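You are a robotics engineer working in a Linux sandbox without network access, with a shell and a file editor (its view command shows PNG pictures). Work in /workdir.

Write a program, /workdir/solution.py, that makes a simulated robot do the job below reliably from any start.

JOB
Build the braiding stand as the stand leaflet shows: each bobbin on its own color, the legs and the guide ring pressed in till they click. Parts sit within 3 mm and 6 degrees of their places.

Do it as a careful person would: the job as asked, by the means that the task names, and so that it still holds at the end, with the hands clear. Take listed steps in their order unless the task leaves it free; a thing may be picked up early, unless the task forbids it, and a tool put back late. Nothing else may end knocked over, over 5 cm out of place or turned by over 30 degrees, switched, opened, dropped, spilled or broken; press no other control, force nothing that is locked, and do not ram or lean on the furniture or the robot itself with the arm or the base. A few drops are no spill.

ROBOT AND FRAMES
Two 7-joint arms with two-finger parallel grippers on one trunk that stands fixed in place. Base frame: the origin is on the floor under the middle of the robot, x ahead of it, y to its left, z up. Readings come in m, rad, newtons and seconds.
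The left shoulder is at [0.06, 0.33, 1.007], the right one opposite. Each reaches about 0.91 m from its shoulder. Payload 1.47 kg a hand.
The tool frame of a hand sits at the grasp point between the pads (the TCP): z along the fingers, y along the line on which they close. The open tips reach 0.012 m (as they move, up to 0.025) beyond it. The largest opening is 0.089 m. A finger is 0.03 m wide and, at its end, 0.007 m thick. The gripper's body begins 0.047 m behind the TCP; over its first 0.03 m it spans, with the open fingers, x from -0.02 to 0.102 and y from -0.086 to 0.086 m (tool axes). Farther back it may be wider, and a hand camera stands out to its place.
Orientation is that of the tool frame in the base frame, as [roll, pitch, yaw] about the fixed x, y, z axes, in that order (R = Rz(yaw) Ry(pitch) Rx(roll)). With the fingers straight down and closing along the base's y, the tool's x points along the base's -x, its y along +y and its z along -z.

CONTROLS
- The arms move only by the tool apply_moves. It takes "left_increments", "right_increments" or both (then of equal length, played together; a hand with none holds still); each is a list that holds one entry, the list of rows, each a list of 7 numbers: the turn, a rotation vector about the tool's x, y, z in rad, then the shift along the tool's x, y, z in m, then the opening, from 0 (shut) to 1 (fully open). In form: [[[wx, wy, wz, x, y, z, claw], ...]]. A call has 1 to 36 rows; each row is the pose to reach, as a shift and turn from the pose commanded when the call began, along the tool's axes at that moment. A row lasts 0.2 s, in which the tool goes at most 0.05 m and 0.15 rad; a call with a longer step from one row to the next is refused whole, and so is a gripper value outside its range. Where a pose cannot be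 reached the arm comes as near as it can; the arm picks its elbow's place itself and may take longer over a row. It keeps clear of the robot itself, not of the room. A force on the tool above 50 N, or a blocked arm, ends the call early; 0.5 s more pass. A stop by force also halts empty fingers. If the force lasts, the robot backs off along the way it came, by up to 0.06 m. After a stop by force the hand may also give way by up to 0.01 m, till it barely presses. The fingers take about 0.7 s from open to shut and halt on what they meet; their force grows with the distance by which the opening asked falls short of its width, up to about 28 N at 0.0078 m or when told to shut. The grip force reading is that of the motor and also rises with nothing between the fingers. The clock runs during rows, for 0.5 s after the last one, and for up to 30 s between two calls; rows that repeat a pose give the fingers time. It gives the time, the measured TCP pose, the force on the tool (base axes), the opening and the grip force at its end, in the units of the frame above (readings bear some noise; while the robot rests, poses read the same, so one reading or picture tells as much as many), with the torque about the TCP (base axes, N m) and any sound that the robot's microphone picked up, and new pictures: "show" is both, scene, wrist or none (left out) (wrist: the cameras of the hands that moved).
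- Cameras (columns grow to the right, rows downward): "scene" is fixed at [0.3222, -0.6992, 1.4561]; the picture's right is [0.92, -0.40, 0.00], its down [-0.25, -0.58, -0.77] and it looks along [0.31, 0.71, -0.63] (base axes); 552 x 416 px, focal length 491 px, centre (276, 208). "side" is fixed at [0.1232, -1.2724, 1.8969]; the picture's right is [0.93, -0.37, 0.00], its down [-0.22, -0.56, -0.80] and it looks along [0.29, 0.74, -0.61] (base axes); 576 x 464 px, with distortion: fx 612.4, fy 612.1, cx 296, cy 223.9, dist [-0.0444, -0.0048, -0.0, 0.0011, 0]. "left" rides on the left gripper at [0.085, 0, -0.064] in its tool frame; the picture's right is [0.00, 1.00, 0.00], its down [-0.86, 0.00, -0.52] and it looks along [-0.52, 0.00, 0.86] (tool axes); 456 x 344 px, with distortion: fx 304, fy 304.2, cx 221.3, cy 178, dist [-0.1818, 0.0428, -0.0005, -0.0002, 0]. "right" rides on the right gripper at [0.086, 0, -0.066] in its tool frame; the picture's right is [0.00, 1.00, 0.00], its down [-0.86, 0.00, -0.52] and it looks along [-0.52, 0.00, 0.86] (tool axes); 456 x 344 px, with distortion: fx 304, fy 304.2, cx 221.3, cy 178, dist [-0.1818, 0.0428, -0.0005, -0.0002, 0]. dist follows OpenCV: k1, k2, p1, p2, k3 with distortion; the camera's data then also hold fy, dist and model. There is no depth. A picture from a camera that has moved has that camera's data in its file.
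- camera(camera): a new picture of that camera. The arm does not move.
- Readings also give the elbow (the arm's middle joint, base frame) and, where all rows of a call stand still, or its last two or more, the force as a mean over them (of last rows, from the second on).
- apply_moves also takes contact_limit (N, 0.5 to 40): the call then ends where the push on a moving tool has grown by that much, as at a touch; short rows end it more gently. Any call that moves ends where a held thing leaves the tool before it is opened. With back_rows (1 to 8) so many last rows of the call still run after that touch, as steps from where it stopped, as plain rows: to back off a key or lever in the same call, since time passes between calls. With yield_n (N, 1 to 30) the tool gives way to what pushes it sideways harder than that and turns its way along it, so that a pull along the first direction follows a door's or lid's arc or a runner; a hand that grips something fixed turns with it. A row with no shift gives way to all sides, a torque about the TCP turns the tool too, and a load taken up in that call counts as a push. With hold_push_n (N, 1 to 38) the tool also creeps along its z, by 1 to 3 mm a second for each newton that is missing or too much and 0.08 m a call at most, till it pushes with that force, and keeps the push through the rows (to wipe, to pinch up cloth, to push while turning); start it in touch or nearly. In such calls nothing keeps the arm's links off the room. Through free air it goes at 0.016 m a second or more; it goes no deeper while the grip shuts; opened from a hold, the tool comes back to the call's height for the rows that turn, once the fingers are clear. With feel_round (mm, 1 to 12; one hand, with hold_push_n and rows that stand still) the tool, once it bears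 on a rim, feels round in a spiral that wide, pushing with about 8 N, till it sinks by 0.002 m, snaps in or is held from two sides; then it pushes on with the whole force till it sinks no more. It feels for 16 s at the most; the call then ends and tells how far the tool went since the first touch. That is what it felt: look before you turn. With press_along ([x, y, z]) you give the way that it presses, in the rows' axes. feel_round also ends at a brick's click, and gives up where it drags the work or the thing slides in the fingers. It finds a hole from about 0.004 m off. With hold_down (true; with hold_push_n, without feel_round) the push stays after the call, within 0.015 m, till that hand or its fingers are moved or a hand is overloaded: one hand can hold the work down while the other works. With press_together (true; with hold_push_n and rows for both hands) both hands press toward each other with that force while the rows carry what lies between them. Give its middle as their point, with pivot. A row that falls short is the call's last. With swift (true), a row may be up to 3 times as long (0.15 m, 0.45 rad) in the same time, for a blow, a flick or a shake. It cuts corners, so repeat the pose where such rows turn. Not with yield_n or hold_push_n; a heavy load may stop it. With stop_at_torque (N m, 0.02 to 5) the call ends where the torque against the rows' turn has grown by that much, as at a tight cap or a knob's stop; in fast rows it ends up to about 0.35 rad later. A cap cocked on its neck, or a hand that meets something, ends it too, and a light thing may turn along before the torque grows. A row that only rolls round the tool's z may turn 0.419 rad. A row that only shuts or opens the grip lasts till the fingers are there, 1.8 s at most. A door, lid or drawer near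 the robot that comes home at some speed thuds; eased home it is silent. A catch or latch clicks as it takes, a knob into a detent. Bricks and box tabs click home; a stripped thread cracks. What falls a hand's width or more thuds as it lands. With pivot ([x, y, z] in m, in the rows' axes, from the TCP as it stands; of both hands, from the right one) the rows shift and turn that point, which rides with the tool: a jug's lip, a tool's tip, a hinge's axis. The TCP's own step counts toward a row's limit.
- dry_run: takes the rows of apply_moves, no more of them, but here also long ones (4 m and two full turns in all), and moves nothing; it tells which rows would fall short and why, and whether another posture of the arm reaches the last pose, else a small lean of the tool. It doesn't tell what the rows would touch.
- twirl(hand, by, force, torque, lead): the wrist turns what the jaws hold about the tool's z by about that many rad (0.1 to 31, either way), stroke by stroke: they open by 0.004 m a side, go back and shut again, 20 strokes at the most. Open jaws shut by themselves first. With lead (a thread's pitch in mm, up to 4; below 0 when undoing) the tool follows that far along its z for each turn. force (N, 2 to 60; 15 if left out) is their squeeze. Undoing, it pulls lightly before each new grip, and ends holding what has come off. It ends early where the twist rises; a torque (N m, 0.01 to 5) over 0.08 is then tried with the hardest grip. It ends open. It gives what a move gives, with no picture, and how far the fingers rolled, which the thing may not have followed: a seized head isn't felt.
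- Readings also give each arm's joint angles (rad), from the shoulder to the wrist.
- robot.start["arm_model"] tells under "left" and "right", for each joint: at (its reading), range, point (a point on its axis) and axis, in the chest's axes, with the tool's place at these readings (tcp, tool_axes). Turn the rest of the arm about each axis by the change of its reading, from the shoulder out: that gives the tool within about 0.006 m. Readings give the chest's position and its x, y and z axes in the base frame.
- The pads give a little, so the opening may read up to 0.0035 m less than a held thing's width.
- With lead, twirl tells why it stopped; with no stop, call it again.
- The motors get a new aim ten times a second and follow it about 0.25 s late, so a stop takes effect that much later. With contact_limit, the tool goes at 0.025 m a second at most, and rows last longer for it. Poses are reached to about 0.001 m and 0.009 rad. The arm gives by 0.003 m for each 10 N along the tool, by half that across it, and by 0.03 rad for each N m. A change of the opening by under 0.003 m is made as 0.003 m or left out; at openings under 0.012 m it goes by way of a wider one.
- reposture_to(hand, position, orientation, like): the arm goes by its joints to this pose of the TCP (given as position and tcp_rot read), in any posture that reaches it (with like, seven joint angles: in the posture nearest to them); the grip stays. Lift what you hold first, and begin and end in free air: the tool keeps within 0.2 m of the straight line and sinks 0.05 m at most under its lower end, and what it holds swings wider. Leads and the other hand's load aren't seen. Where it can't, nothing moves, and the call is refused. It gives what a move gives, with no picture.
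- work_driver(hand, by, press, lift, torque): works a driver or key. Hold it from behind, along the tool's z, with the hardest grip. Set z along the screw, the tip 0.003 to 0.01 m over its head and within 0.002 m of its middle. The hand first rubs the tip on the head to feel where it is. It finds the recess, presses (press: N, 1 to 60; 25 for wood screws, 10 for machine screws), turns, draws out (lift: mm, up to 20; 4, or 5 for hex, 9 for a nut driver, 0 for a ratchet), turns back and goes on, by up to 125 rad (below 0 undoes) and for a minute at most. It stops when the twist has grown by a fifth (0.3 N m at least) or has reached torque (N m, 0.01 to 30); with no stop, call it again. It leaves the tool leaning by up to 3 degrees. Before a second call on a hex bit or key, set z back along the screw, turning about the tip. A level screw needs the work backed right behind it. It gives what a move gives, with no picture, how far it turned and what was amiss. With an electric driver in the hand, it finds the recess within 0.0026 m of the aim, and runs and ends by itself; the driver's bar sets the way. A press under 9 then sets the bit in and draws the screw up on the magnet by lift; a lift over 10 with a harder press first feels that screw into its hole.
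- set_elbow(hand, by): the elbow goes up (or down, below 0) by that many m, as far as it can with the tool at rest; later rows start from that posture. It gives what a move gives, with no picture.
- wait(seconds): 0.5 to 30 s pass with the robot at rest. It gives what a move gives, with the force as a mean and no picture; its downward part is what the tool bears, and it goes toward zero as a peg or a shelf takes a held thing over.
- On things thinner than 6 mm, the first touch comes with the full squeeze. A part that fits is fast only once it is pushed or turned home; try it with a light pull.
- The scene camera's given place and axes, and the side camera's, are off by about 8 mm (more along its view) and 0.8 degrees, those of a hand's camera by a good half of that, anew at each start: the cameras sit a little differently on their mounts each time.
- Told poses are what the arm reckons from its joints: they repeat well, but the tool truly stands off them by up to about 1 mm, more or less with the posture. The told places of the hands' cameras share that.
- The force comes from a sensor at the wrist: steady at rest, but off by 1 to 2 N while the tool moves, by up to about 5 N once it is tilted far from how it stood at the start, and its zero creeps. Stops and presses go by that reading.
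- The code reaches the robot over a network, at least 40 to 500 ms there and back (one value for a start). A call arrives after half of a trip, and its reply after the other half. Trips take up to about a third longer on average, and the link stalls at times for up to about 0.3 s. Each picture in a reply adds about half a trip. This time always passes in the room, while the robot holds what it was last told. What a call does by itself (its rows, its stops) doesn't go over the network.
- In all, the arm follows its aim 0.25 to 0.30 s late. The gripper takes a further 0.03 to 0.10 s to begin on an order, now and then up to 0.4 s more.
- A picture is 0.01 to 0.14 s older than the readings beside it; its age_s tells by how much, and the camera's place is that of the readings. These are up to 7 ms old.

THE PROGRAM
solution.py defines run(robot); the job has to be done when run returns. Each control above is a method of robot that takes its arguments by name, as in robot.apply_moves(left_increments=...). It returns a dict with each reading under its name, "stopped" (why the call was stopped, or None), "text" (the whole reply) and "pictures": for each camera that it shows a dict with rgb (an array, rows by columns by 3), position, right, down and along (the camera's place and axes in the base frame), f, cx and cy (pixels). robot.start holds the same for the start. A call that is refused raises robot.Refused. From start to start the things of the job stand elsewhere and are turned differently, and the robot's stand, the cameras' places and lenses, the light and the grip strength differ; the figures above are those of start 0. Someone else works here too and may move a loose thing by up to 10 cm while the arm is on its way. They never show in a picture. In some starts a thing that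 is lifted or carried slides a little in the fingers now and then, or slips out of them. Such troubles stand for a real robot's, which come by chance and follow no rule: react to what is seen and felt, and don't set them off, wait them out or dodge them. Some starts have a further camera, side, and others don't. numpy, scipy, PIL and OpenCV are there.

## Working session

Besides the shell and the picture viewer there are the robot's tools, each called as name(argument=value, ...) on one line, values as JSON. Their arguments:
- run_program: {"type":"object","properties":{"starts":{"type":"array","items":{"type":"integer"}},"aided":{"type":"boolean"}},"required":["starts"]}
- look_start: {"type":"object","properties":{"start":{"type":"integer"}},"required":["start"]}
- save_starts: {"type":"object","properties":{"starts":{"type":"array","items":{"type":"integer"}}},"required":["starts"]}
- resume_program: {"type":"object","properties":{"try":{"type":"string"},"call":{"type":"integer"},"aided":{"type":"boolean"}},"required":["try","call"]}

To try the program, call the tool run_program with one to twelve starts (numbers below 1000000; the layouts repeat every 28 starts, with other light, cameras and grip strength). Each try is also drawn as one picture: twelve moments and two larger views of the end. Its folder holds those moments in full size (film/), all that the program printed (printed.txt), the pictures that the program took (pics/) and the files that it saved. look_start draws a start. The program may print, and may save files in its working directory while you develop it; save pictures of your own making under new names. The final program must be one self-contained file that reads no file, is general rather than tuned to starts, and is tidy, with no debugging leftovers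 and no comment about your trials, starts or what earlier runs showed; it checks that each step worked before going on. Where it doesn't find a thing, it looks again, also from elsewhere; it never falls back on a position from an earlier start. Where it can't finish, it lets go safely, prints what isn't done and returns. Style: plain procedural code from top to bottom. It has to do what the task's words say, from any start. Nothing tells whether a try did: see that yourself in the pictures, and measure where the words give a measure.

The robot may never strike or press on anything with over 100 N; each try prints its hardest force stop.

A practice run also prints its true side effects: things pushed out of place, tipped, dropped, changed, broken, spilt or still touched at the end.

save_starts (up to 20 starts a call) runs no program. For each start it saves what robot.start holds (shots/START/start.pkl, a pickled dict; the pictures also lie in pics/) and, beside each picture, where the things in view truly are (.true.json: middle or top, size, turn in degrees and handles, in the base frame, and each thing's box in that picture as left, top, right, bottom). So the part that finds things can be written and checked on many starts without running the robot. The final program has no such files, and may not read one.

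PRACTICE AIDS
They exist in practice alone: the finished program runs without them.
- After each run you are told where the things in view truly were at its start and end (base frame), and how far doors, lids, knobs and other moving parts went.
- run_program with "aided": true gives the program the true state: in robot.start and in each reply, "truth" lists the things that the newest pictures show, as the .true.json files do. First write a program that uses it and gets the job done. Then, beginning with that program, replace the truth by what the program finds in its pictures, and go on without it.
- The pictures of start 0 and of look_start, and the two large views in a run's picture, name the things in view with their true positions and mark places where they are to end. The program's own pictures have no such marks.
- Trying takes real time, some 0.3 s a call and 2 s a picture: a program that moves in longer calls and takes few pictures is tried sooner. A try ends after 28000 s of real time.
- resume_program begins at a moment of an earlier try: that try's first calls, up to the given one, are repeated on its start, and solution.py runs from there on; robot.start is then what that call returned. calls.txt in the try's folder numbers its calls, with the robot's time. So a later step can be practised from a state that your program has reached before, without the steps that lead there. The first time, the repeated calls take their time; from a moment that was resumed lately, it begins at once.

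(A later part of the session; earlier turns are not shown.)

```bash
cd /workdir && cat src/p2.py src/p3.py
```

```text
# ---------------------------------------------------------------- pictures

def make_view(picture):
    """A picture with its camera's pose as told and as calibrated."""
    told = pose(picture['position'])
    told[:3, :3] = Rotation.from_matrix(np.array([picture[k] for k in ('right', 'down', 'along')]).T).as_matrix()
    return dict(told=told, camera=told, fingers=[], lens=np.array(picture.get('dist', np.zeros(5)), float),
                focal=np.array([picture['f'], picture.get('fy', picture['f'])]),
                centre=np.array([picture['cx'], picture['cy']]),
                image=cv2.GaussianBlur(np.asarray(picture['rgb'], np.float32), (0, 0), 0.7))


def pixels(view, points):
    """Where points, given in the camera's frame, fall in its picture."""
    depth = np.maximum(points[..., 2], 1e-3)
    x, y = np.clip(points[..., 0] / depth, -1.3, 1.3), np.clip(points[..., 1] / depth, -1.3, 1.3)
    k1, k2, p1, p2, k3 = view['lens']
    r2 = x * x + y * y
    gain = 1 + r2 * (k1 + r2 * (k2 + r2 * k3))
    return np.stack([x * gain + 2 * p1 * x * y + p2 * (r2 + 2 * x * x),
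                     y * gain + 2 * p2 * x * y + p1 * (r2 + 2 * y * y)], -1) * view['focal'] + view['centre']


def project(view, points):
    return pixels(view, moved(inverse(view['camera']), points))


def rays(view, places):
    """The directions, in the base frame, in which the camera sees these pixels."""
    flat = cv2.undistortPoints(((np.array(places) - view['centre']) / view['focal'])[:, None], np.eye(3), view['lens'])
    return np.c_[flat[:, 0], np.ones(len(flat))] @ view['camera'][:3, :3].T


def in_picture(view, places, border=3):
    rows, columns = view['image'].shape[:2]
    return (places > border).all(-1) & (places < (columns - border - 1, rows - border - 1)).all(-1)


def sample(image, places):
    return cv2.remap(image, places.astype(np.float32), None, cv2.INTER_LINEAR, borderMode=cv2.BORDER_REPLICATE)


def circle(x, y, z, radius):
    """Points and tangents of a level circle."""
    angles = np.linspace(0, 2 * np.pi, int(np.clip(radius * 3000, 16, 120)), endpoint=False)
    cos, sin = np.cos(angles), np.sin(angles)
    return np.c_[x + radius * cos, y + radius * sin, z + 0 * cos, -sin, cos, 0 * cos]


def outline(name, eye):
    """Points and tangents of the edges that the base or a part shows to an eye, in its own frame."""
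    if name == 'base':
        return np.vstack([circle(x, y, 0, SPOT_RADIUS) for x, y in SPOTS.values()]
                         + [circle(x, y, 0, 0.0052) for x, y in SOCKETS])
    part, away, edges = PARTS[name], np.hypot(eye[0], eye[1]), []
    for radius, low, high, _ in part['stack']:
        edges += [circle(0, 0, low, radius), circle(0, 0, high, radius)]
        if away > 1.5 * radius and high - low > 0.003:
            for angle in np.arctan2(eye[1], eye[0]) + np.arccos(radius / away) * np.array([-1, 1]):
                edges.append([(radius * np.cos(angle), radius * np.sin(angle), z, 0, 0, 1)
                              for z in np.arange(low + 0.001, high, 0.002)])
    edges = np.vstack(edges)
    edges = [edges[~hidden(part_solids(name, np.eye(4)), edges[:, :3], eye, -0.0001)]]
    near = np.copysign(height_of(name) / 2, eye[2])
    if abs(eye[2]) > abs(near) + 0.2 * away:
        far = -near
        if 'funnel' in part and near > 0:
            edges.append(circle(0, 0, near, part['funnel'][0]))
            near -= part['funnel'][1]
        for x, y, radius in part['bores']:
            edges.append(circle(x, y, near, radius))
            if radius > 0.01:
                bottom = circle(x, y, far, radius)
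                mouth = bottom[:, :2] + (eye - bottom[:, :3])[:, :2] * (near - far) / (eye[2] - far)
                edges.append(bottom[norm(mouth) < radius - 0.001])
    return np.vstack(edges)


def shown_edges(view, name, in_camera, blockers):
    """The edge points in view: in the model's frame, in the picture, and the direction across each."""
    edges, eye = outline(name, inverse(in_camera)[:3, 3]), view['camera'][:3, 3]
    places, points = pixels(view, moved(in_camera, edges[:, :3])), moved(view['camera'] @ in_camera, edges[:, :3])
    seen = (in_picture(view, places) & ~hidden(blockers, points, eye, -0.0003)
            & ~hidden(view['fingers'], points, eye, 0.0008))
    edges, places = edges[seen], places[seen]
    along = unit(pixels(view, moved(in_camera, edges[:, :3] + 1e-4 * edges[:, 3:])) - places)
    return edges[:, :3], places, np.c_[along[:, 1], -along[:, 0]]


def match_edges(view, name, in_camera, blockers, reach):
    """For each edge point that the camera can see: the picture's edge within reach pixels across it."""
    points, places, across = shown_edges(view, name, in_camera, blockers)
    if not len(points):
        return points, places, across, np.zeros(0)
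    along = np.c_[-across[:, 1], across[:, 0]]
    steps = np.arange(-reach - 2, reach + 2.01, 0.25)
    colours = sum(sample(view['image'], (places + side * along)[:, None] + steps[:, None] * across[:, None])
                  for side in (-1, 0, 1)) / 3
    slope, steps = norm(colours[:, 8:] - colours[:, :-8]), steps[4:-4]
    crest = np.zeros_like(slope)
    crest[:, 1:-1] = slope[:, 1:-1] * (slope[:, 1:-1] >= np.maximum(slope[:, 2:], slope[:, :-2]))
    best = (np.sqrt(crest) * np.exp(-0.5 * (steps / reach) ** 2)).argmax(1)
    strength = crest[np.arange(len(best)), best]
    weights = np.maximum(slope - 0.7 * strength[:, None], 0) * (np.abs(steps - steps[best, None]) < 1.1)
    offset = (weights @ steps) / (weights.sum(1) + 1e-9)
    noise = 2.5 + 0.025 * colours.mean((1, 2))
    return points, places + offset[:, None] * across, across, np.clip((strength / noise - 1) / 2, 0, 1)


def align(name, views, in_camera, spread, blockers, reaches):
    """Finds the unknowns for which the model, placed by in_camera(unknowns, view), lies on the pictures' edges.

    spread tells how far each unknown may be expected from 0. Also gives the share of edges met in each view.
    """
    spread, scaled = np.array(spread, float), np.zeros(len(spread))
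    for reach in reaches:
        matches = [match_edges(view, name, in_camera(scaled * spread, view), blockers, reach) for view in views]
        trust = np.concatenate([match[3] for match in matches])

        def misses(values):
            return np.concatenate([((pixels(view, moved(in_camera(values * spread, view), points)) - found)
                                    * across).sum(1) for view, (points, found, across, _) in zip(views, matches)])

        start = misses(scaled)
        slopes = np.array([(misses(scaled + 0.01 * axis) - start) / 0.01 for axis in np.eye(len(spread))]).T
        step = np.zeros(len(spread))
        for _ in range(6):
            weighted = slopes.T * trust / (1 + ((start + slopes @ step) / (0.25 * reach)) ** 2)
            step = -np.linalg.solve(weighted @ slopes + np.eye(len(spread)), weighted @ start + scaled)
        scaled = scaled + step
    met = np.split(trust * np.exp(-0.5 * (misses(scaled) / 0.7) ** 2), np.cumsum([len(m[3]) for m in matches])[:-1])
    return scaled * spread, [share.sum() / max(len(share), 25) for share in met]


def fit(name, frame, views, spread, blockers, reaches=(6, 4, 3, 2, 2)):
    """Corrects a pose by the pictures; spread is along and about the base's axes."""
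    def corrected(change):
        return pose(frame[:3, 3] + change[:3], change[3:]) @ shifted(frame, -frame[:3, 3])

    change, shares = align(name, views, lambda change, view: inverse(view['camera']) @ corrected(change),
                           spread, blockers, reaches)
    return corrected(change), shares


def spot_blobs(view, colour):
    """The larger blobs of a spot's colour, as their pixels."""
    hue, saturation, value = np.moveaxis(cv2.cvtColor(view['image'] / 255, cv2.COLOR_RGB2HSV), -1, 0)
    middle, width, least = {'red': (9, 13, 0.68), 'yellow': (48, 11, 0.6), 'green': (112, 35, 0.3),
                            'blue': (228, 17, 0.4)}[colour]
    mask = (np.abs((hue - middle + 180) % 360 - 180) < width) & (saturation > least) & (value > 0.15)
    count, labels, stats, _ = cv2.connectedComponentsWithStats(mask.astype(np.uint8))
    largest = sorted(range(1, count), key=lambda k: -stats[k, cv2.CC_STAT_AREA])[:5]
    return [np.argwhere(labels == k)[:, ::-1].astype(np.float32) for k in largest if stats[k, cv2.CC_STAT_AREA] > 40]


def spot_base(view):
    """The stand's frame from three or four of the coloured spots in one picture, or None."""
    seen = {}
    for colour in SPOTS:
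        seen[colour] = [None]
        for blob in spot_blobs(view, colour):
            ways = rays(view, cv2.convexHull(blob)[:, 0])
            if len(ways) > 4 and (ways[:, 2] < -0.2).all():
                moments = cv2.moments((ways[:, :2] / -ways[:, 2:] * 1000).astype(np.float32))
                seen[colour].append((complex(moments['m10'], moments['m01']) / (moments['m00'] + 1e-9) / 1000,
                                     np.sqrt(moments['m00'] / np.pi) / 1000))
    best, least = None, 0.012
    for blobs in itertools.product(*seen.values()):
        used = [(complex(*SPOTS[colour]), *blob) for colour, blob in zip(SPOTS, blobs) if blob]
        if len(used) < 3:
            continue
        model, found, radii = np.array(used).T
        (factor, middle), *_ = np.linalg.lstsq(np.c_[model, np.ones(len(model))], found, rcond=None)
        drop = 1 / (abs(factor) + 1e-9)
        error = (np.abs(factor * model + middle - found).max() * drop + 0.004 * (4 - len(used))
                 + np.abs(radii.real * drop - SPOT_RADIUS).mean())
        place = view['camera'][:3, 3] + drop * np.array([middle.real, middle.imag, -1])
        if error < least and 0.55 < place[2] < 0.95:
            best, least = pose(place, np.angle(factor) * UP), error
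    return best


# ---------------------------------------------------------------- finding parts

def best_of(results):
    """The result whose first entry, its merit, is highest."""
    return max(results, key=lambda result: result[0])


def visible(view, points, blockers):
    eye = view['camera'][:3, 3]
    return (in_picture(view, project(view, points)) & ~hidden(view['fingers'], points, eye, 0.003)
            & ~hidden(blockers, points, eye))


def board_colour(views, stand):
    """The colour in which a camera sees the lit board."""
    grid = np.mgrid[-1:1:24j, -1:1:48j].reshape(2, -1).T * BOARD_HALF * 0.95 + BOARD_MIDDLE
    points = moved(stand, np.c_[grid, np.full(len(grid), BOARD_Z)])
    points = points[ground_height(stand, points) < points[:, 2] + 0.002]
    colours = np.vstack([sample(view['image'], project(view, points)[None])[0][visible(view, points, [])]
                         for view in views])
    low, high = np.percentile(colours[:, 2], (55, 90))
    return np.median(colours[(colours[:, 2] >= low) & (colours[:, 2] <= high)], 0)


def likeness(view, material):
    """For each pixel, from 0 to 1, how much it looks like a material. Colours are taken against the board's."""
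    if material not in view:
        red, green, blue = np.moveaxis(np.log(view['image'] / view['board']['colour'] + 0.06), -1, 0)
        chroma, hue = np.hypot(red - green, blue - green), np.degrees(np.arctan2(blue - green, red - green))
        if material == 'black':
            size = int(0.06 * view['focal'][0] / (view['camera'][2, 3] - view['board']['height']))
            around = cv2.morphologyEx(green, cv2.MORPH_CLOSE, np.ones((size, size)))
            fits = expit((0.24 - chroma) / 0.03) * expit((around - green - 0.36) / 0.1)
        else:
            low, high, least = HUES[material]
            fits = expit((hue - low) / 2) * expit((high - hue) / 2) * expit((chroma / least - 1) * 8)
        view[material] = fits.astype(np.float32)
    return view[material]


def silhouette(name, frame, eye):
    """Points of a screen through a part's middle, and which piece the eye sees there: -1 is just beside the part."""
    solids, stack = part_solids(name, frame), PARTS[name]['stack']
    size, pitch = np.hypot(radius_of(name), height_of(name) / 2) + 0.005, max(radius_of(name) / 9, 0.0025)
    way = unit(frame[:3, 3] - eye)
    across = unit(np.cross(way, (0.8, 0.6, 0)))
    grid = np.mgrid[-size:size:pitch, -size:size:pitch].reshape(2, -1).T
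    points = frame[:3, 3] + grid @ np.array([across, np.cross(way, across)])
    points = points[hidden(solids, 2 * points - eye, eye, 0.002 + pitch)]
    behind, pieces = 2 * points - eye, np.full(len(points), -1)
    upper_end_shows = bool(way @ frame[:3, 2] < 0)
    for k in range(len(stack))[::1 if upper_end_shows else -1]:
        pieces[hidden([solids[k]], behind, eye)] = k
    for _, _, radius in PARTS[name]['bores'][:1]:
        mouth = stack[-1][2] if upper_end_shows else stack[0][1]
        keep = ~hidden([cylinder(frame, radius, mouth - 1e-4, mouth + 1e-4)], behind, eye)
        points, pieces = points[keep], pieces[keep]
    return points, pieces


def colour_match(name, frame, shifts, views, blockers):
    """For each shift of a part's pose: how well the colours fill its shape and stop at its outline, up to 1."""
    materials = {k: piece[3] for k, piece in enumerate(PARTS[name]['stack']) if piece[3] != 'gloss'}
    sums, counts = np.zeros((2, len(shifts))), np.zeros((2, 1))
    for view in views:
        points, pieces = silhouette(name, frame, view['camera'][:3, 3])
        seen = visible(view, points + radius_of(name) * unit(view['camera'][:3, 3] - points), blockers)
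        if not seen.any():
            continue
        places, pieces = project(view, points[seen] + shifts[:, None]), pieces[seen]
        fits = {material: sample(likeness(view, material), places) for material in set(materials.values())}
        sums[0] += sum(fits[material][:, pieces == k].sum(1) for k, material in materials.items())
        sums[1] += np.max(list(fits.values()), 0)[:, pieces < 0].sum(1)
        counts += [[np.isin(pieces, list(materials)).sum()], [(pieces < 0).sum()]]
    inside, beside = sums / np.maximum(counts, 40)
    return inside - (0.3 if name == 'ring' else 0.8) * beside


def direction_match(name, frame, shifts, views, blockers, blur):
    """For each shift of a part's pose: how well the pictures' edges, blurred by that many m, run along its own."""
    total, count = np.zeros(len(shifts)), 0
    for view in views:
        width = max(0.5, round(2 * blur * view['focal'][0] / norm((frame - view['camera'])[:3, 3])) / 2)
        if width not in view:
            down, right = np.gradient(np.log(view['image'] + 12), axis=(0, 1))
            doubled = np.dstack([(right ** 2 - down ** 2).sum(2), (2 * right * down).sum(2)])
            view[width] = cv2.GaussianBlur(doubled / (norm(doubled)[..., None] + 0.004), (0, 0), width)
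        points, _, across = shown_edges(view, name, inverse(view['camera']) @ frame, blockers)
        if len(points):
            found = sample(view[width], project(view, moved(frame, points) + shifts[:, None]))
            total += (found * np.c_[across[:, 0] ** 2 - across[:, 1] ** 2, 2 * across.prod(1)]).sum((1, 2))
            count += len(points)
    return total / max(count, 60)


def resting_heights(name, frame, places, stand):
    """The height of a part's middle where, turned like that, it rests on what lies under each place."""
    skin = np.vstack([circle(0, 0, z, radius * share)[::2, :3] for radius, low, high, _ in PARTS[name]['stack']
                      for z in np.linspace(low, high, 2 + int((high - low) / 0.015)) for share in (1, 0.6)])
    skin = skin @ frame[:3, :3].T
    return (ground_height(stand, places[:, None] + skin) - skin[:, 2]).max(1)


def attitudes(name, uneven):
    """The ways in which a small part is mostly turned at rest: on an end, on its side, or leaning over an edge."""
    long = height_of(name) > 2 * radius_of(name)
    tilts = [np.pi / 2] * long + ([0.27, 0.55] + [1.1] * long) * uneven
    turns = np.linspace(0, 2 * np.pi, 12, endpoint=False)
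    frames = [np.eye(4)] + [pose(turn=turn * UP) @ pose(turn=(0, tilt, 0)) for tilt in tilts for turn in turns]
    return frames if PARTS[name]['flips'] else frames + [frame @ FLIP for frame in frames]


def all_attitudes(name):
    """Turns that spread a part's axis evenly over all directions, the finer the larger it is."""
    step = min(0.28, 0.009 / max(radius_of(name), height_of(name) / 2))
    frames = [pose(turn=turn * UP) @ pose(turn=(0, tilt, 0)) for tilt in np.linspace(0, np.pi / 2, int(1.6 / step) + 2)
              for turn in np.linspace(0, 2 * np.pi, int(2 * np.pi * np.sin(tilt) / step) + 1, endpoint=False)]
    return frames if PARTS[name]['flips'] else frames + [frame @ FLIP for frame in frames]


def spot_solids(stand):
    return [cylinder(stand @ pose((x, y, 0)), SPOT_RADIUS, -0.001, 0) for x, y in SPOTS.values()]


def colour_peaks(name, views, stand, blockers):
    """The places on the table where the views agree on a patch of a part's main colour."""
    stack = PARTS[name]['stack'][:2]
    grid = np.moveaxis(np.mgrid[-0.27:0.33:VOXEL, -0.66:0.66:VOXEL, 0:1], 0, -1)
    points = moved(stand, grid.reshape(-1, 3))
    points[:, 2] = ground_height(stand, points) + min(radius_of(name), height_of(name) / 2)
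    coloured = blockers + spot_solids(stand)
    votes, counts, main = np.zeros((3, len(points)))
    for view in views:
        eye, seen, places = view['camera'][:3, 3], visible(view, points, []), project(view, points)[None]
        fits = np.array([sample(likeness(view, piece[3]), places)[0] for piece in stack])
        lit = np.flatnonzero(seen & (fits.max(0) > 0.05))
        seen[lit] = ~hidden(coloured, 2 * points[lit] - eye, eye, 0.002)
        votes, counts, main = votes + fits.max(0) * seen, counts + seen, np.maximum(main, fits[-1] * seen)
    votes, main = (votes / (counts + 0.7)).reshape(grid.shape[:2]), main.reshape(grid.shape[:2])
    size = np.sqrt(radius_of(name) * max(radius_of(name), height_of(name) / 2)) / VOXEL
    votes = gaussian_filter(votes, 0.6 * size) - gaussian_filter(votes, 2 * size)
    votes *= np.minimum(8 * gaussian_filter(main, size), 1)
    peaks = np.flatnonzero((votes == maximum_filter(votes, int(2 * size) + 1)) & (votes > 0.3 * votes.max() + 0.01))
    return points[peaks[np.argsort(-votes.ravel()[peaks])][:5]]


def colour_volume(name, views, stand, blockers):
    """A grid of points over the table, and at each how well the views agree on a part's colours, from 0 to 1.

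    A colour counts less where a known thing behind the point may account for it.
    """
    grid = np.moveaxis(np.mgrid[-0.27:0.33:VOXEL, -0.66:0.66:VOXEL, TABLE_Z + 0.003:0.17:VOXEL], 0, -1)
    grid = moved(stand, grid.reshape(-1, 3)).reshape(grid.shape)
    height = grid[..., 2] - ground_height(stand, grid[:, :, :1])
    free = (height > 0) & ((height < 0.05) | (norm(grid[..., :2] - stand[:2, 3]) < 0.3))
    free &= grid[..., 0] - stand[0, 3] < 0.23 + 0.57 * height  # before the leaflet
    materials = [piece[3] for piece in PARTS[name]['stack'][:2]]

    def colours(view, points):
        places = np.resize(project(view, points), (len(points) // 1000 + 1, 1000, 2))
        fits = sample(np.maximum(0.6 * likeness(view, materials[0]), likeness(view, materials[-1])), places)
        return (fits * in_picture(view, places)).ravel()[:len(points)]

    free[free] = sum(colours(view, grid[free]) > 0.4 for view in views) >= 2
    free[free] = distance_to(blockers, grid[free]) > 0.002
    points, known = grid[free], [] if name == 'ring' else blockers + spot_solids(stand) + fixture_solids(stand)[3:]
    votes, counts = np.zeros((2, len(points)))
    for view in views:
        eye, seen = view['camera'][:3, 3], visible(view, points, blockers + fixture_solids(stand)[1:3])
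        votes[seen] += colours(view, points[seen]) * (1 - 0.4 * hidden(known, 2 * points[seen] - eye, eye, 0.002))
        counts += seen
    volume = np.zeros(free.shape, np.float32)
    volume[free] = (votes / (counts + 0.7)) ** 2
    return grid, volume


def shape_match(name, frames, cells, volume):
    """For each turn and each cell of the volume: how well the votes fill the part's shape there and stop at it."""
    half = np.array([radius_of(name), radius_of(name), height_of(name) / 2])
    points = np.random.default_rng(0).uniform(-1, 1, (600, 3)) * (half + 0.016)
    gap = distance_to(part_solids(name, np.eye(4)), points)
    points = np.vstack([np.clip(points, -half, half)[gap < 0.002][:40], points[(gap > 0.008) & (gap < 0.016)][:40]])
    weights = np.where(distance_to(part_solids(name, np.eye(4)), points) < 0.004, 1.0, -1.0)
    padded = np.pad(volume, 20)
    strides = np.array(padded.strides) // padded.itemsize
    return np.array([padded.ravel()[((cells + 20) @ strides)[:, None] + np.rint(moved(frame, points) / VOXEL).astype(int)
                                    @ strides] @ weights for frame in frames])


def merit_of(name, frame, views, blockers, share):
    """How well the pictures bear out a pose, up to 1: by its edges' share that was met, their directions and colours."""
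    here = name, frame, np.zeros((1, 3)), views, blockers
    return (share + direction_match(*here, 0)[0] + colour_match(*here)[0]) / 3


def judge(name, frame, views, blockers, spread):
    """Fits a pose to the pictures' edges. Gives its merit, up to 1, and the fitted pose."""
    scale = max(view['focal'][0] / norm((frame - view['camera'])[:3, 3]) for view in views)
    reaches = np.maximum(np.array([0.0025, 0.002, 0.001, 0.0006]) * scale, 1.5).round(1)
    turns = np.arange(18) * np.pi / 36 if name == 'top' else [0]
    fits = [fit(name, frame @ pose(turn=turn * UP), views, spread, blockers, reaches) for turn in turns]
    frame, shares = max(fits, key=lambda result: sum(result[1]))
    return merit_of(name, frame, views, blockers, np.mean(shares)), frame


def views_of(place, views, blockers):
    """The views that show a place, nearest first."""
    showing = [view for view in views if visible(view, place + [[0, 0, 0.012]], blockers)[0]]
    return sorted(showing, key=lambda view: norm(view['camera'][:3, 3] - place))


def search_near(name, place, views, stand, blockers):
    """The best pose for a part that rests near a place, and its merit."""
    views = views_of(place, views, blockers)
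    if not views:
        return 0.0, None
    window = max(0.015, 0.35 * height_of(name))
    places = place + np.mgrid[-window:window + 1e-4:0.003, -window:window + 1e-4:0.003, 0:1].reshape(3, -1).T
    uneven = bool(np.ptp(ground_height(stand, place + circle(0, 0, 0, window + radius_of(name))[:, :3])) > 0.003)
    guesses = []
    for frame in attitudes(name, uneven):
        places[:, 2] = resting_heights(name, frame, places, stand)
        middle = places[len(places) // 2]
        around = name, shifted(frame, middle), places - middle, views[:3], blockers
        scores = colour_match(*around) + 2 * direction_match(*around, 0.0012)
        guesses.append((scores.max(), shifted(frame, places[scores.argmax()])))
    results = []
    for _, frame in guesses[:1] + sorted(guesses[1:], key=lambda guess: -guess[0])[:5]:
        upright = frame[2, 2]
        lean = 0.004 if abs(upright) == 1 else 0.15 if uneven else 0.03
        merit, frame = judge(name, frame, views, blockers, (0.003, 0.003, 0.0015, lean, lean, 0.15))
        if abs(upright) == 1 or abs(frame[2, 2]) < 0.99:
            results.append((merit - 0.02 * (upright < 1) - 0.06 * (upright < -0.5), frame))
    return best_of(results)


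def search_tumbled(name, views, stand, blockers):
    """The best merit and pose for a part that may lie anyhow, on other things or leaning against them."""
    grid, volume = colour_volume(name, views, stand, blockers)
    dense = gaussian_filter(volume, 0.5 * radius_of(name) / VOXEL)
    cells = np.array(np.unravel_index(np.argsort(-dense.ravel())[:6000], dense.shape)).T
    places, frames = grid[tuple(cells.T)], all_attitudes(name)
    scores = shape_match(name, inverse(pose(turn=turn_of(stand))) @ np.array(frames), cells, volume)
    shifts, results = 0.003 * np.mgrid[-2:3, -2:3, -2:3].reshape(3, -1).T, [(0.0, None)]
    for _ in range(6):
        if scores.max() < 1 or max(merit for merit, _ in results) > GOOD_MERIT:
            break
        best, cell = np.unravel_index(scores.argmax(), scores.shape)
        near = distance_to(part_solids(name, shifted(frames[best], places[cell])), places) < 0.012
        showing, guesses = views_of(places[cell], views, blockers) or views, []
        for k in np.argsort(-scores[:, near].max(1))[:30 if name in LEGS + ['top'] else 120]:
            frame = shifted(frames[k], places[near][scores[k, near].argmax()])
            around = name, frame, shifts, showing[:4], blockers
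            fits = colour_match(*around) + 2 * direction_match(*around, 0.0015)
            guesses.append((fits.max(), shifted(frame, shifts[fits.argmax()])))
        guesses.sort(key=lambda guess: -guess[0])
        _, frame = best_of(judge(name, frame, showing, blockers, TUMBLED) for _, frame in guesses[:8])
        results.append(judge_again(name, frame, views, blockers))
        scores[:, near] = 0
    return best_of(results)


def judge_again(name, frame, views, blockers):
    """Refits a part that lies anyhow, and tells which of its ends is which. Gives the merit and the pose."""
    views = views_of(frame[:3, 3], views, blockers) or views
    ends = [frame] + [frame @ FLIP] * (not PARTS[name]['flips'])
    return best_of(judge(name, end, views, blockers, TUMBLED) for end in ends)


def find_parts(names, views, stand, known):
    """Searches the whole table for these parts; the best matches claim their places first.

    Where a part does not clearly rest in a usual way, it is also searched for in every attitude.
    """
    found = {}

    def blockers():
        return [solid for name, frame in {**known, **found}.items() for solid in part_solids(name, frame)]

    def claim(matches, needed):
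        for merit, frame, name in sorted(matches, key=lambda match: -match[0]):
            if merit > needed and name not in found and distance_to(blockers(), frame[:3, 3]) > 0.002:
                found[name] = frame

    resting = [(*search_near(name, place, views, stand, blockers()), name) for name in names
               if name not in LEGS + ['top'] for place in colour_peaks(name, views, stand, blockers())]
    claim(resting, GOOD_MERIT)
    for name in [name for name in names if name not in found]:
        tumbled = *search_tumbled(name, views, stand, blockers()), name
        claim([tumbled] + [(merit + 0.04, frame, name) for merit, frame, other in resting if other == name], LEAST_MERIT)
    return found
```

```bash
cd /workdir && cat src/p4.py src/p5.py
```

```text
# ---------------------------------------------------------------- the arm

def wrist_of(job, hand, tools):
    """The middle of the wrist; its last joints are offset from the tool's axis toward the shoulder."""
    axis = tools[..., :3, 2]
    flange = tools[..., :3, 3] - HAND[2] * axis
    return flange - HAND[0] * unit(np.cross(np.cross(axis, job['shoulder'][hand] - flange), axis))


def reach_left(job, hand, tools):
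    return REACH - norm(wrist_of(job, hand, tools) - job['shoulder'][hand])


def within_reach(job, hand, tools, spare=0.0):
    """The poses drawn level toward the shoulder, as far as the arm needs."""
    for _ in range(3):
        back = unit((job['shoulder'][hand] - wrist_of(job, hand, tools)) * (1, 1, 0))
        tools = shifted(tools, back * np.maximum(spare - reach_left(job, hand, tools), 0)[..., None])
    return tools


def tool_at(job, hand, joints):
    """The tool's pose at these joint angles, which count as the right arm's do."""
    frame = pose(job['shoulder'][hand])
    for k, angle in enumerate(joints):
        link = {3: UPPER_ARM, 4: FOREARM, 6: HAND}.get(k, (0, 0, 0))
        frame = frame @ pose(link, (0, angle, 0) if k % 2 else (0, 0, angle))
    return frame @ pose(turn=np.pi * UP)


def link_lean(link, other, span):
    """The angle between a link's axis and the line from shoulder to wrist, where that is span long."""
    cosine = (norm(link) ** 2 + span ** 2 - norm(other) ** 2) / (2 * norm(link) * span)
    return np.arccos(np.clip(cosine, -1, 1)) + abs(np.arctan2(link[0], link[2]))


def posture_for(job, hand, tools):
    """The joint angles for these poses, with the elbow straight above the line from shoulder to wrist."""
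    axis, wrist = tools[..., :3, 2], wrist_of(job, hand, tools)
    for _ in range(4):
        arm = wrist - job['shoulder'][hand]
        outward, slope = unit(arm * (1, 1, 0)), np.arccos(unit(arm)[..., 2])
        forearm = slope + link_lean(FOREARM, UPPER_ARM, norm(arm))
        along = outward * np.sin(forearm)[..., None] + UP * np.cos(forearm)[..., None]
        wrist = tools[..., :3, 3] - HAND[2] * axis + HAND[0] * unit(np.cross(np.cross(axis, along), axis))
    upper_arm, side = slope - link_lean(UPPER_ARM, FOREARM, norm(arm)), np.cross(UP, outward)
    turn = np.stack([np.cross(side, along), side, along], -2) @ tools[..., :3, :3]
    return np.stack([np.arctan2(arm[..., 1], arm[..., 0]), upper_arm, 0 * slope, forearm - upper_arm,
                     np.arctan2(turn[..., 1, 2], turn[..., 0, 2]), np.arccos(np.clip(turn[..., 2, 2], -1, 1)),
                     np.arctan2(-turn[..., 2, 1], turn[..., 2, 0])], -1)


# ---------------------------------------------------------------- moving

def measured(job, hand):
    reading = job['reading']
    frame = pose(reading[hand + '_position'])
    frame[:3, :3] = Rotation.from_euler('xyz', reading[hand + '_tcp_rot']).as_matrix()
    return frame


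def opening_of(job, hand):
    return job['reading'][hand + '_opening']


def joints_of(job, hand):
    return job['signs'][hand] * job['reading'][hand + '_joint angles']


def force_on(job, hand):
    reading = job['reading']
    return np.array(reading.get(hand + '_mean force', reading[hand + '_contact_force']), float)


def rows_for(job, hand, poses):
    steps = [inverse(job['aim'][hand]) @ frame for frame in poses]
    claw = float(np.clip(job['claw'][hand] / FULL_OPENING, 0, 1))
    return {hand + '_increments': [[[*turn_of(step).tolist(), *step[:3, 3].tolist(), claw] for step in steps]]}


def send(job, hand, poses, loaded=False, **options):
    """Plays poses as rows and keeps track of the commanded pose. Gives the reason for a stop, or None."""
    reading = job['reading'] = job['robot'].apply_moves(**rows_for(job, hand, poses), **options)
    job['clicked'] |= any(word in str(reading.get('heard')) for word in ('snap', 'click'))
    lag = inverse(poses[-1]) @ measured(job, hand)
    if reading['stopped'] or (not loaded and (norm(lag[:3, 3]) > 0.0025 or norm(turn_of(lag)) > 0.015)):
        job['aim'][hand] = measured(job, hand)
    else:
        share = 0.0 if loaded else 0.25
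        job['aim'][hand] = poses[-1] @ pose(share * lag[:3, 3], share * turn_of(lag))
    return reading['stopped']


def obstacles(job, hand, without=()):
    """All that the hand must keep clear of. The leaflet's slope and the wall lie beyond the board and all parts."""
    stand = job['stand']
    places = moved(inverse(stand), [frame[:3, 3] for frame in job['parts'].values()] + [stand[:3, 3]])
    foot, wall = np.maximum(places.max(0)[:2] + (0.028, 0.016), (0.155, WALL_Y))
    other = parking_pose(HANDS[hand == 'left'])[:3, 3]
    solids = fixture_solids(stand) + [
        cylinder(pose(other), 0.11, -0.04, 0.5),
        box(stand @ pose((0.25, 0, TABLE_Z - 0.1)), (0.5, 1, 0.1)),
        box(stand @ pose((0, wall + 0.1, 0)), (1, 0.1, 1)),
        box(stand @ pose((foot, 0, TABLE_Z), (0, 0.52, 0)) @ pose((0.1, 0, 0.12)), (0.1, 1, 0.22))]
    return solids + [cylinder(frame, radius_of(name), -height_of(name) / 2, height_of(name) / 2)
                     for name, frame in job['parts'].items() if name not in without]


def held_balls(name, grasp):
    """Balls that cover a held part, in the tool's frame; grasp is the part's pose in that frame."""
    radius, half = radius_of(name), height_of(name) / 2
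    size = min(radius, half)
    rim = circle(0, 0, 0, radius - size)[::2, :2] if radius > size else np.zeros((1, 2))
    points = [(x, y, z) for x, y in rim for z in np.linspace(size - half, half - size, int(half / size + 0.9))]
    return np.c_[moved(grasp, points), np.full(len(points), size)]


def gaps(job, hand, tools, balls, solids):
    """For each pose, the free space around each ball and around the wrist."""
    points = np.concatenate([moved(tools, balls[:, :3]), wrist_of(job, hand, tools)[..., None, :]], -2)
    return distance_to(solids, points) - np.append(balls[:, 3], 0.075)


def between(start, end, pace=0.04):
    """Poses on the straight way from one pose to another."""
    way = inverse(start) @ end
    count = int(max(norm(way[:3, 3]) / pace, norm(turn_of(way)) / 0.14)) + 1
    return [start @ pose(share * way[:3, 3], share * turn_of(way)) for share in np.arange(1, count + 1) / count]


def move(job, hand, end):
    """Goes straight to a pose through free air."""
    for _ in range(5):
        poses = between(job['aim'][hand], end)
        stop = send(job, hand, poses[:20])
        if stop and (job['held'] or 'left the tool' not in stop):  # fingertips that pressed on a part count as holding it
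            raise Setback(stop)
        lag = inverse(end) @ measured(job, hand)
        if norm(lag[:3, 3]) < 0.003 and norm(turn_of(lag)) < 0.02:
            return
    raise Setback('the %s arm fell short of a pose' % hand)


def reposture(job, hand, tool, joints):
    """Goes by the joints to a pose, in the posture nearest to those angles. Tells whether the arm could."""
    try:
        job['reading'] = job['robot'].reposture_to(
            hand=hand, position=tool[:3, 3].tolist(), like=(job['signs'][hand] * joints).tolist(),
            orientation=Rotation.from_matrix(tool[:3, :3]).as_euler('xyz').tolist())
    except job['robot'].Refused:
        return False
    job['aim'][hand] = measured(job, hand)
    if job['reading']['stopped']:
        raise Setback(job['reading']['stopped'])
    return True


def swing(job, hand, end):
    """Turns all joints evenly to a pose, which keeps the elbow up and the wrist off its limits."""
    first, last = joints_of(job, hand), posture_for(job, hand, end)
    count = int(np.abs((last - first) / (1, 1.3, 1, 1.3, 1.3, 1, 2.5)).max()) + 1
    for number, joints in enumerate(np.linspace(first, last, count + 1)[1:], 1):
        tool = end if number == count else tool_at(job, hand, joints)
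        if not reposture(job, hand, tool, joints):
            move(job, hand, tool)


def route_cost(job, hand, corners, balls, solids):
    """What speaks against rising from the first corner to the second, swinging to the third and sinking to the last."""
    postures = posture_for(job, hand, corners)
    first, last = postures[1] + joints_of(job, hand) - postures[0], postures[2]
    swung = [tool_at(job, hand, joints) for joints in np.linspace(first, last, int(norm(last - first) / 0.06) + 2)]
    straight = [corners[0], *between(*corners[:2], 0.012), corners[2], *between(*corners[2:], 0.012)]
    close, wide = (gaps(job, hand, np.array(poses), balls, solids).min(1) for poses in (straight, swung))
    if close.min() < min(0.004, close[0] - 0.002, close[-1] - 0.002) or wide.min() < 0.008:
        return np.inf
    return np.exp(-close / 0.006).sum() + np.exp((0.014 - wide) / 0.006).sum()


def travel(job, hand, goal):
    """Goes up, across and down to a pose, no higher than it takes to stay well clear of everything."""
    start, (name, grasp) = job['aim'][hand], job['held'] or (None, None)
    way = inverse(start) @ goal
    if norm(way[:3, 3]) > 0.012 or norm(turn_of(way)) > 0.1:
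        balls = hand_balls(opening_of(job, hand))
        balls = np.vstack([balls, held_balls(name, grasp)]) if name else balls
        solids, least, best = obstacles(job, hand, [name]), np.inf, None
        for lift, spare in itertools.product(np.arange(0, 0.27, 0.03), (0.002, 0.04, 0.09)):
            height, cost = max(start[2, 3], goal[2, 3]) + lift, 12 * lift + 5 * spare
            above = [within_reach(job, hand, shifted(end, (height - end[2, 3]) * UP), spare) for end in (start, goal)]
            if cost < least:
                cost += route_cost(job, hand, np.array([start, *above, goal]), balls, solids)
            if cost < least:
                least, best = cost, above
        if best is None:
            raise Setback('no free way for the %s hand' % hand)
        if norm((best[0] - start)[:3, 3]) > 0.004:
            move(job, hand, best[0])
        swing(job, hand, best[1])
    move(job, hand, goal)


def set_fingers(job, hand, opening):
    job['claw'][hand] = opening
    send(job, hand, [job['aim'][hand]], loaded=True)


def photograph(job, hand):
    view = make_view(job['robot'].camera(camera=hand)['pictures'][hand])
    view.update(camera=view['told'] @ job['mount'][hand], board=job['board'][hand],
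                fingers=finger_solids(measured(job, hand), opening_of(job, hand)))
    return view


# ---------------------------------------------------------------- looking around

def parking_pose(hand):
    return shifted(hand_pose(0, 0.2), (0.38, 0.31 if hand == 'left' else -0.38, 1.09))


def unfold(job):
    """Takes the arms into the resting posture: elbow up, wrist in the middle of its range."""
    waiting = list(HANDS)
    for hand in HANDS * 2:
        if hand in waiting and reposture(job, hand, parking_pose(hand), posture_for(job, hand, parking_pose(hand))):
            waiting.remove(hand)
    for hand in waiting:
        swing(job, hand, parking_pose(hand))


def gaze(job, hand, target, heading, tilt, distance):
    """The tool's pose with which its camera looks at a point from that far, or the nearest in reach."""
    tool = hand_pose(heading, tilt)
    lens = np.array([0.085, 0, -0.064]) + distance * np.array([-0.516, 0, 0.857])
    return within_reach(job, hand, shifted(tool, target - tool[:3, :3] @ lens), 0.01)


def set_stand(job, stand):
    """Takes a better estimate of the stand's frame; all that was placed against the former one goes along."""
    change = stand @ inverse(job['stand'])
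    job['parts'] = {name: change @ frame for name, frame in job['parts'].items()}
    for view in job['views']:
        view['camera'] = change @ view['camera']
    job['stand'] = job['stands'][job['hand']] = stand


def use_hand(job, hand):
    """Parks the other hand, so that this one has the table to itself, and takes up this hand's reckoning."""
    if hand != job['hand']:
        travel(job, job['hand'], parking_pose(job['hand']))
        job['hand'] = hand
        set_stand(job, job['stands'][hand])


def find_base(job):
    """A first estimate of the stand's frame, from the start's pictures or else from a sweep over the table."""
    pictures = job['robot'].start['pictures']
    views = [make_view(pictures[camera]) for camera in HANDS if camera in pictures]
    sweep = [(hand, x, side * y) for x, y in ((0.62, 0.0), (0.6, 0.25), (0.8, 0.1), (0.45, 0.1))
             for hand, side in zip(HANDS, (1, -1))]
    while True:
        for view in views:
            stand = spot_base(view)
            if stand is not None:
                return stand
        if not sweep:
            raise Setback('the base was not found')
        hand, x, y = sweep.pop(0)
        swing(job, hand, gaze(job, hand, np.array([x, y, 0.76]), 0, 0.5, 0.42))
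        views = [photograph(job, hand)]
        swing(job, hand, parking_pose(hand))


def survey_poses(job, hand):
    """Views that together cover this hand's half of the table; the last three circle the base.

    Once a part has been searched for in vain, further ones take in the table's outskirts.
    """
    side = 1 if hand == 'left' else -1
    away = job['stand'][:3, 3] - job['shoulder'][hand]
    outward = np.arctan2(away[1], away[0])
    views = [(-0.09, 0.31, 0, 0.42, 0.40), (-0.04, 0.29, side * 1.4, 0.15, 0.34), (0.07, 0.27, 0, 0.62, 0.38),
             (-0.10, 0.08, 0, 0.42, 0.37),
             (0, 0, outward + side * 1.1, 0.25, 0.29), (0.04, 0, outward, 0.55, 0.31),
             (0, 0, outward - side * 0.9, 0.25, 0.29)]
    if job['searches']:
        tilt = 0.2 * job['searches']
        views = [(-0.12, 0.52, side * 1.4, tilt + 0.2, 0.36), (0.08, 0.52, side * 0.7, tilt + 0.4, 0.38),
                 (0.17, 0.3, side * 0.3, tilt + 0.5, 0.36), (0.17, 0.1, 0, tilt + 0.5, 0.38),
                 (-0.14, 0.15, -side * 1.2, tilt - 0.2, 0.3)] + views
    return [gaze(job, hand, job['stand'][:3, 3] + (x, side * y, -0.015), *rest) for x, y, *rest in views]


def survey(job, hand):
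    use_hand(job, hand)
    views = []
    for tool in survey_poses(job, hand):
        try:
            travel(job, hand, tool)
        except Setback as setback:
            print('a view was left out:', setback)
        views.append(photograph(job, hand))
    return views


def calibrate(job, hand, views):
    """Finds how this hand's camera sits on its mount, and where the base is, from views all round the base."""
    spotted = [(view, spot_base(view)) for view in views]
    spotted = [(view, stand) for view, stand in spotted if stand is not None]
    if len(spotted) < 2:
        raise Setback('the %s camera did not see the base often enough' % hand)
    stand = pose(np.median([stand[:3, 3] for _, stand in spotted], 0), turn_of(spotted[0][1])[2] * UP)

    def in_camera(change, view):
        return inverse(view['told'] @ pose(change[:3], change[3:6])) @ stand @ pose(change[6:9], change[9] * UP)

    spread = [0.004] * 3 + [0.008] * 3 + [0.01] * 3 + [0.02]
    change, shares = align('base', [view for view, _ in spotted], in_camera, spread, [], (12, 8, 5, 3, 2, 2))
    if np.median(shares) < 0.5:
        raise Setback('the %s camera could not be calibrated' % hand)
    job['mount'][hand] = pose(change[:3], change[3:6])
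    for view in views:
        view['camera'] = view['told'] @ job['mount'][hand]
    return stand @ pose(change[6:9], change[9] * UP)


def blockers_of(job, without=()):
    """What may hide a part from a camera: the base, the rack and the other parts."""
    return fixture_solids(job['stand'])[1:3] + [solid for name, frame in job['parts'].items() if name not in without
                                                for solid in part_solids(name, frame)]


def refit_stand(job, views, blockers, spread):
    """Corrects the stand's frame by the spots and sockets in view. Tells whether they matched."""
    stand, shares = fit('base', job['stand'], views, (spread, spread, spread / 3, 0, 0, 3 * spread), blockers)
    if max(shares) > 0.45:
        set_stand(job, stand)
    return max(shares) > 0.45


def take_stock(job):
    """Looks the table over with both hands and finds every part that is not yet built in."""
    job['views'] = []
    for hand in sorted(HANDS, key=lambda hand: hand != job['hand']):
        views = survey(job, hand)
        if not job['board'][hand] or not refit_stand(job, views[-3:], blockers_of(job)[2:], 0.005):
            set_stand(job, calibrate(job, hand, views))
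        job['board'][hand].update(colour=board_colour(views, job['stand']), height=job['stand'][2, 3] + BOARD_Z)
        job['views'] += views
    for name in [name for name in job['parts'] if name not in job['done']]:
        frame, blockers, merit = job['parts'][name], blockers_of(job, [name]), 0.0
        views = views_of(frame[:3, 3], job['views'], blockers)
        if views and (is_seated(job, name) or name in LEGS + ['top'] and is_upright(frame)):
            merit, job['parts'][name] = judge(name, frame, views, blockers, STANDING)
        elif views and name in LEGS:
            merit, job['parts'][name] = judge_again(name, frame, views, blockers)
        if merit < (LEAST_MERIT if is_seated(job, name) else GOOD_MERIT):
            del job['parts'][name]
    missing = [name for name in SEATS if name not in job['parts']]
    job['parts'].update(find_parts(missing, job['views'], job['stand'], job['parts']))


def new_job(robot):
    """The state of the work: what the robot was last told, what it knows of the table, and what is done."""
    job = {'robot': robot, 'reading': robot.start, 'hand': 'left', 'held': None, 'way out': None, 'clicked': False,
           'searches': 0, 'parts': {}, 'views': [], 'done': [], 'doubts': [], 'trying': [], 'failed': [],
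           'aim': {}, 'claw': {}, 'mount': {}, 'board': {}, 'shoulder': {}, 'signs': {}}
    for hand in HANDS:
        model = robot.start['arm_model'][hand]
        job['aim'][hand], job['claw'][hand] = measured(job, hand), FULL_OPENING
        job['mount'][hand], job['board'][hand] = np.eye(4), {}
        job['shoulder'][hand] = np.add(robot.start['chest position'], model['point'][0])
        job['signs'][hand] = np.resize([np.sign(model['axis'][0][2]), 1], 7)
    return job


def get_ready(job):
    """Brings the arms into their working posture and finds the base; the rack and the rails go with it."""
    unfold(job)
    job['stand'] = find_base(job)
    job['stands'] = {hand: job['stand'] for hand in HANDS}
    job['parts'] = {name: job['stand'] @ pose(place) for name, place in zip(LEGS + ['top'], RACK_PLACES + [TOP_PLACE])}
```

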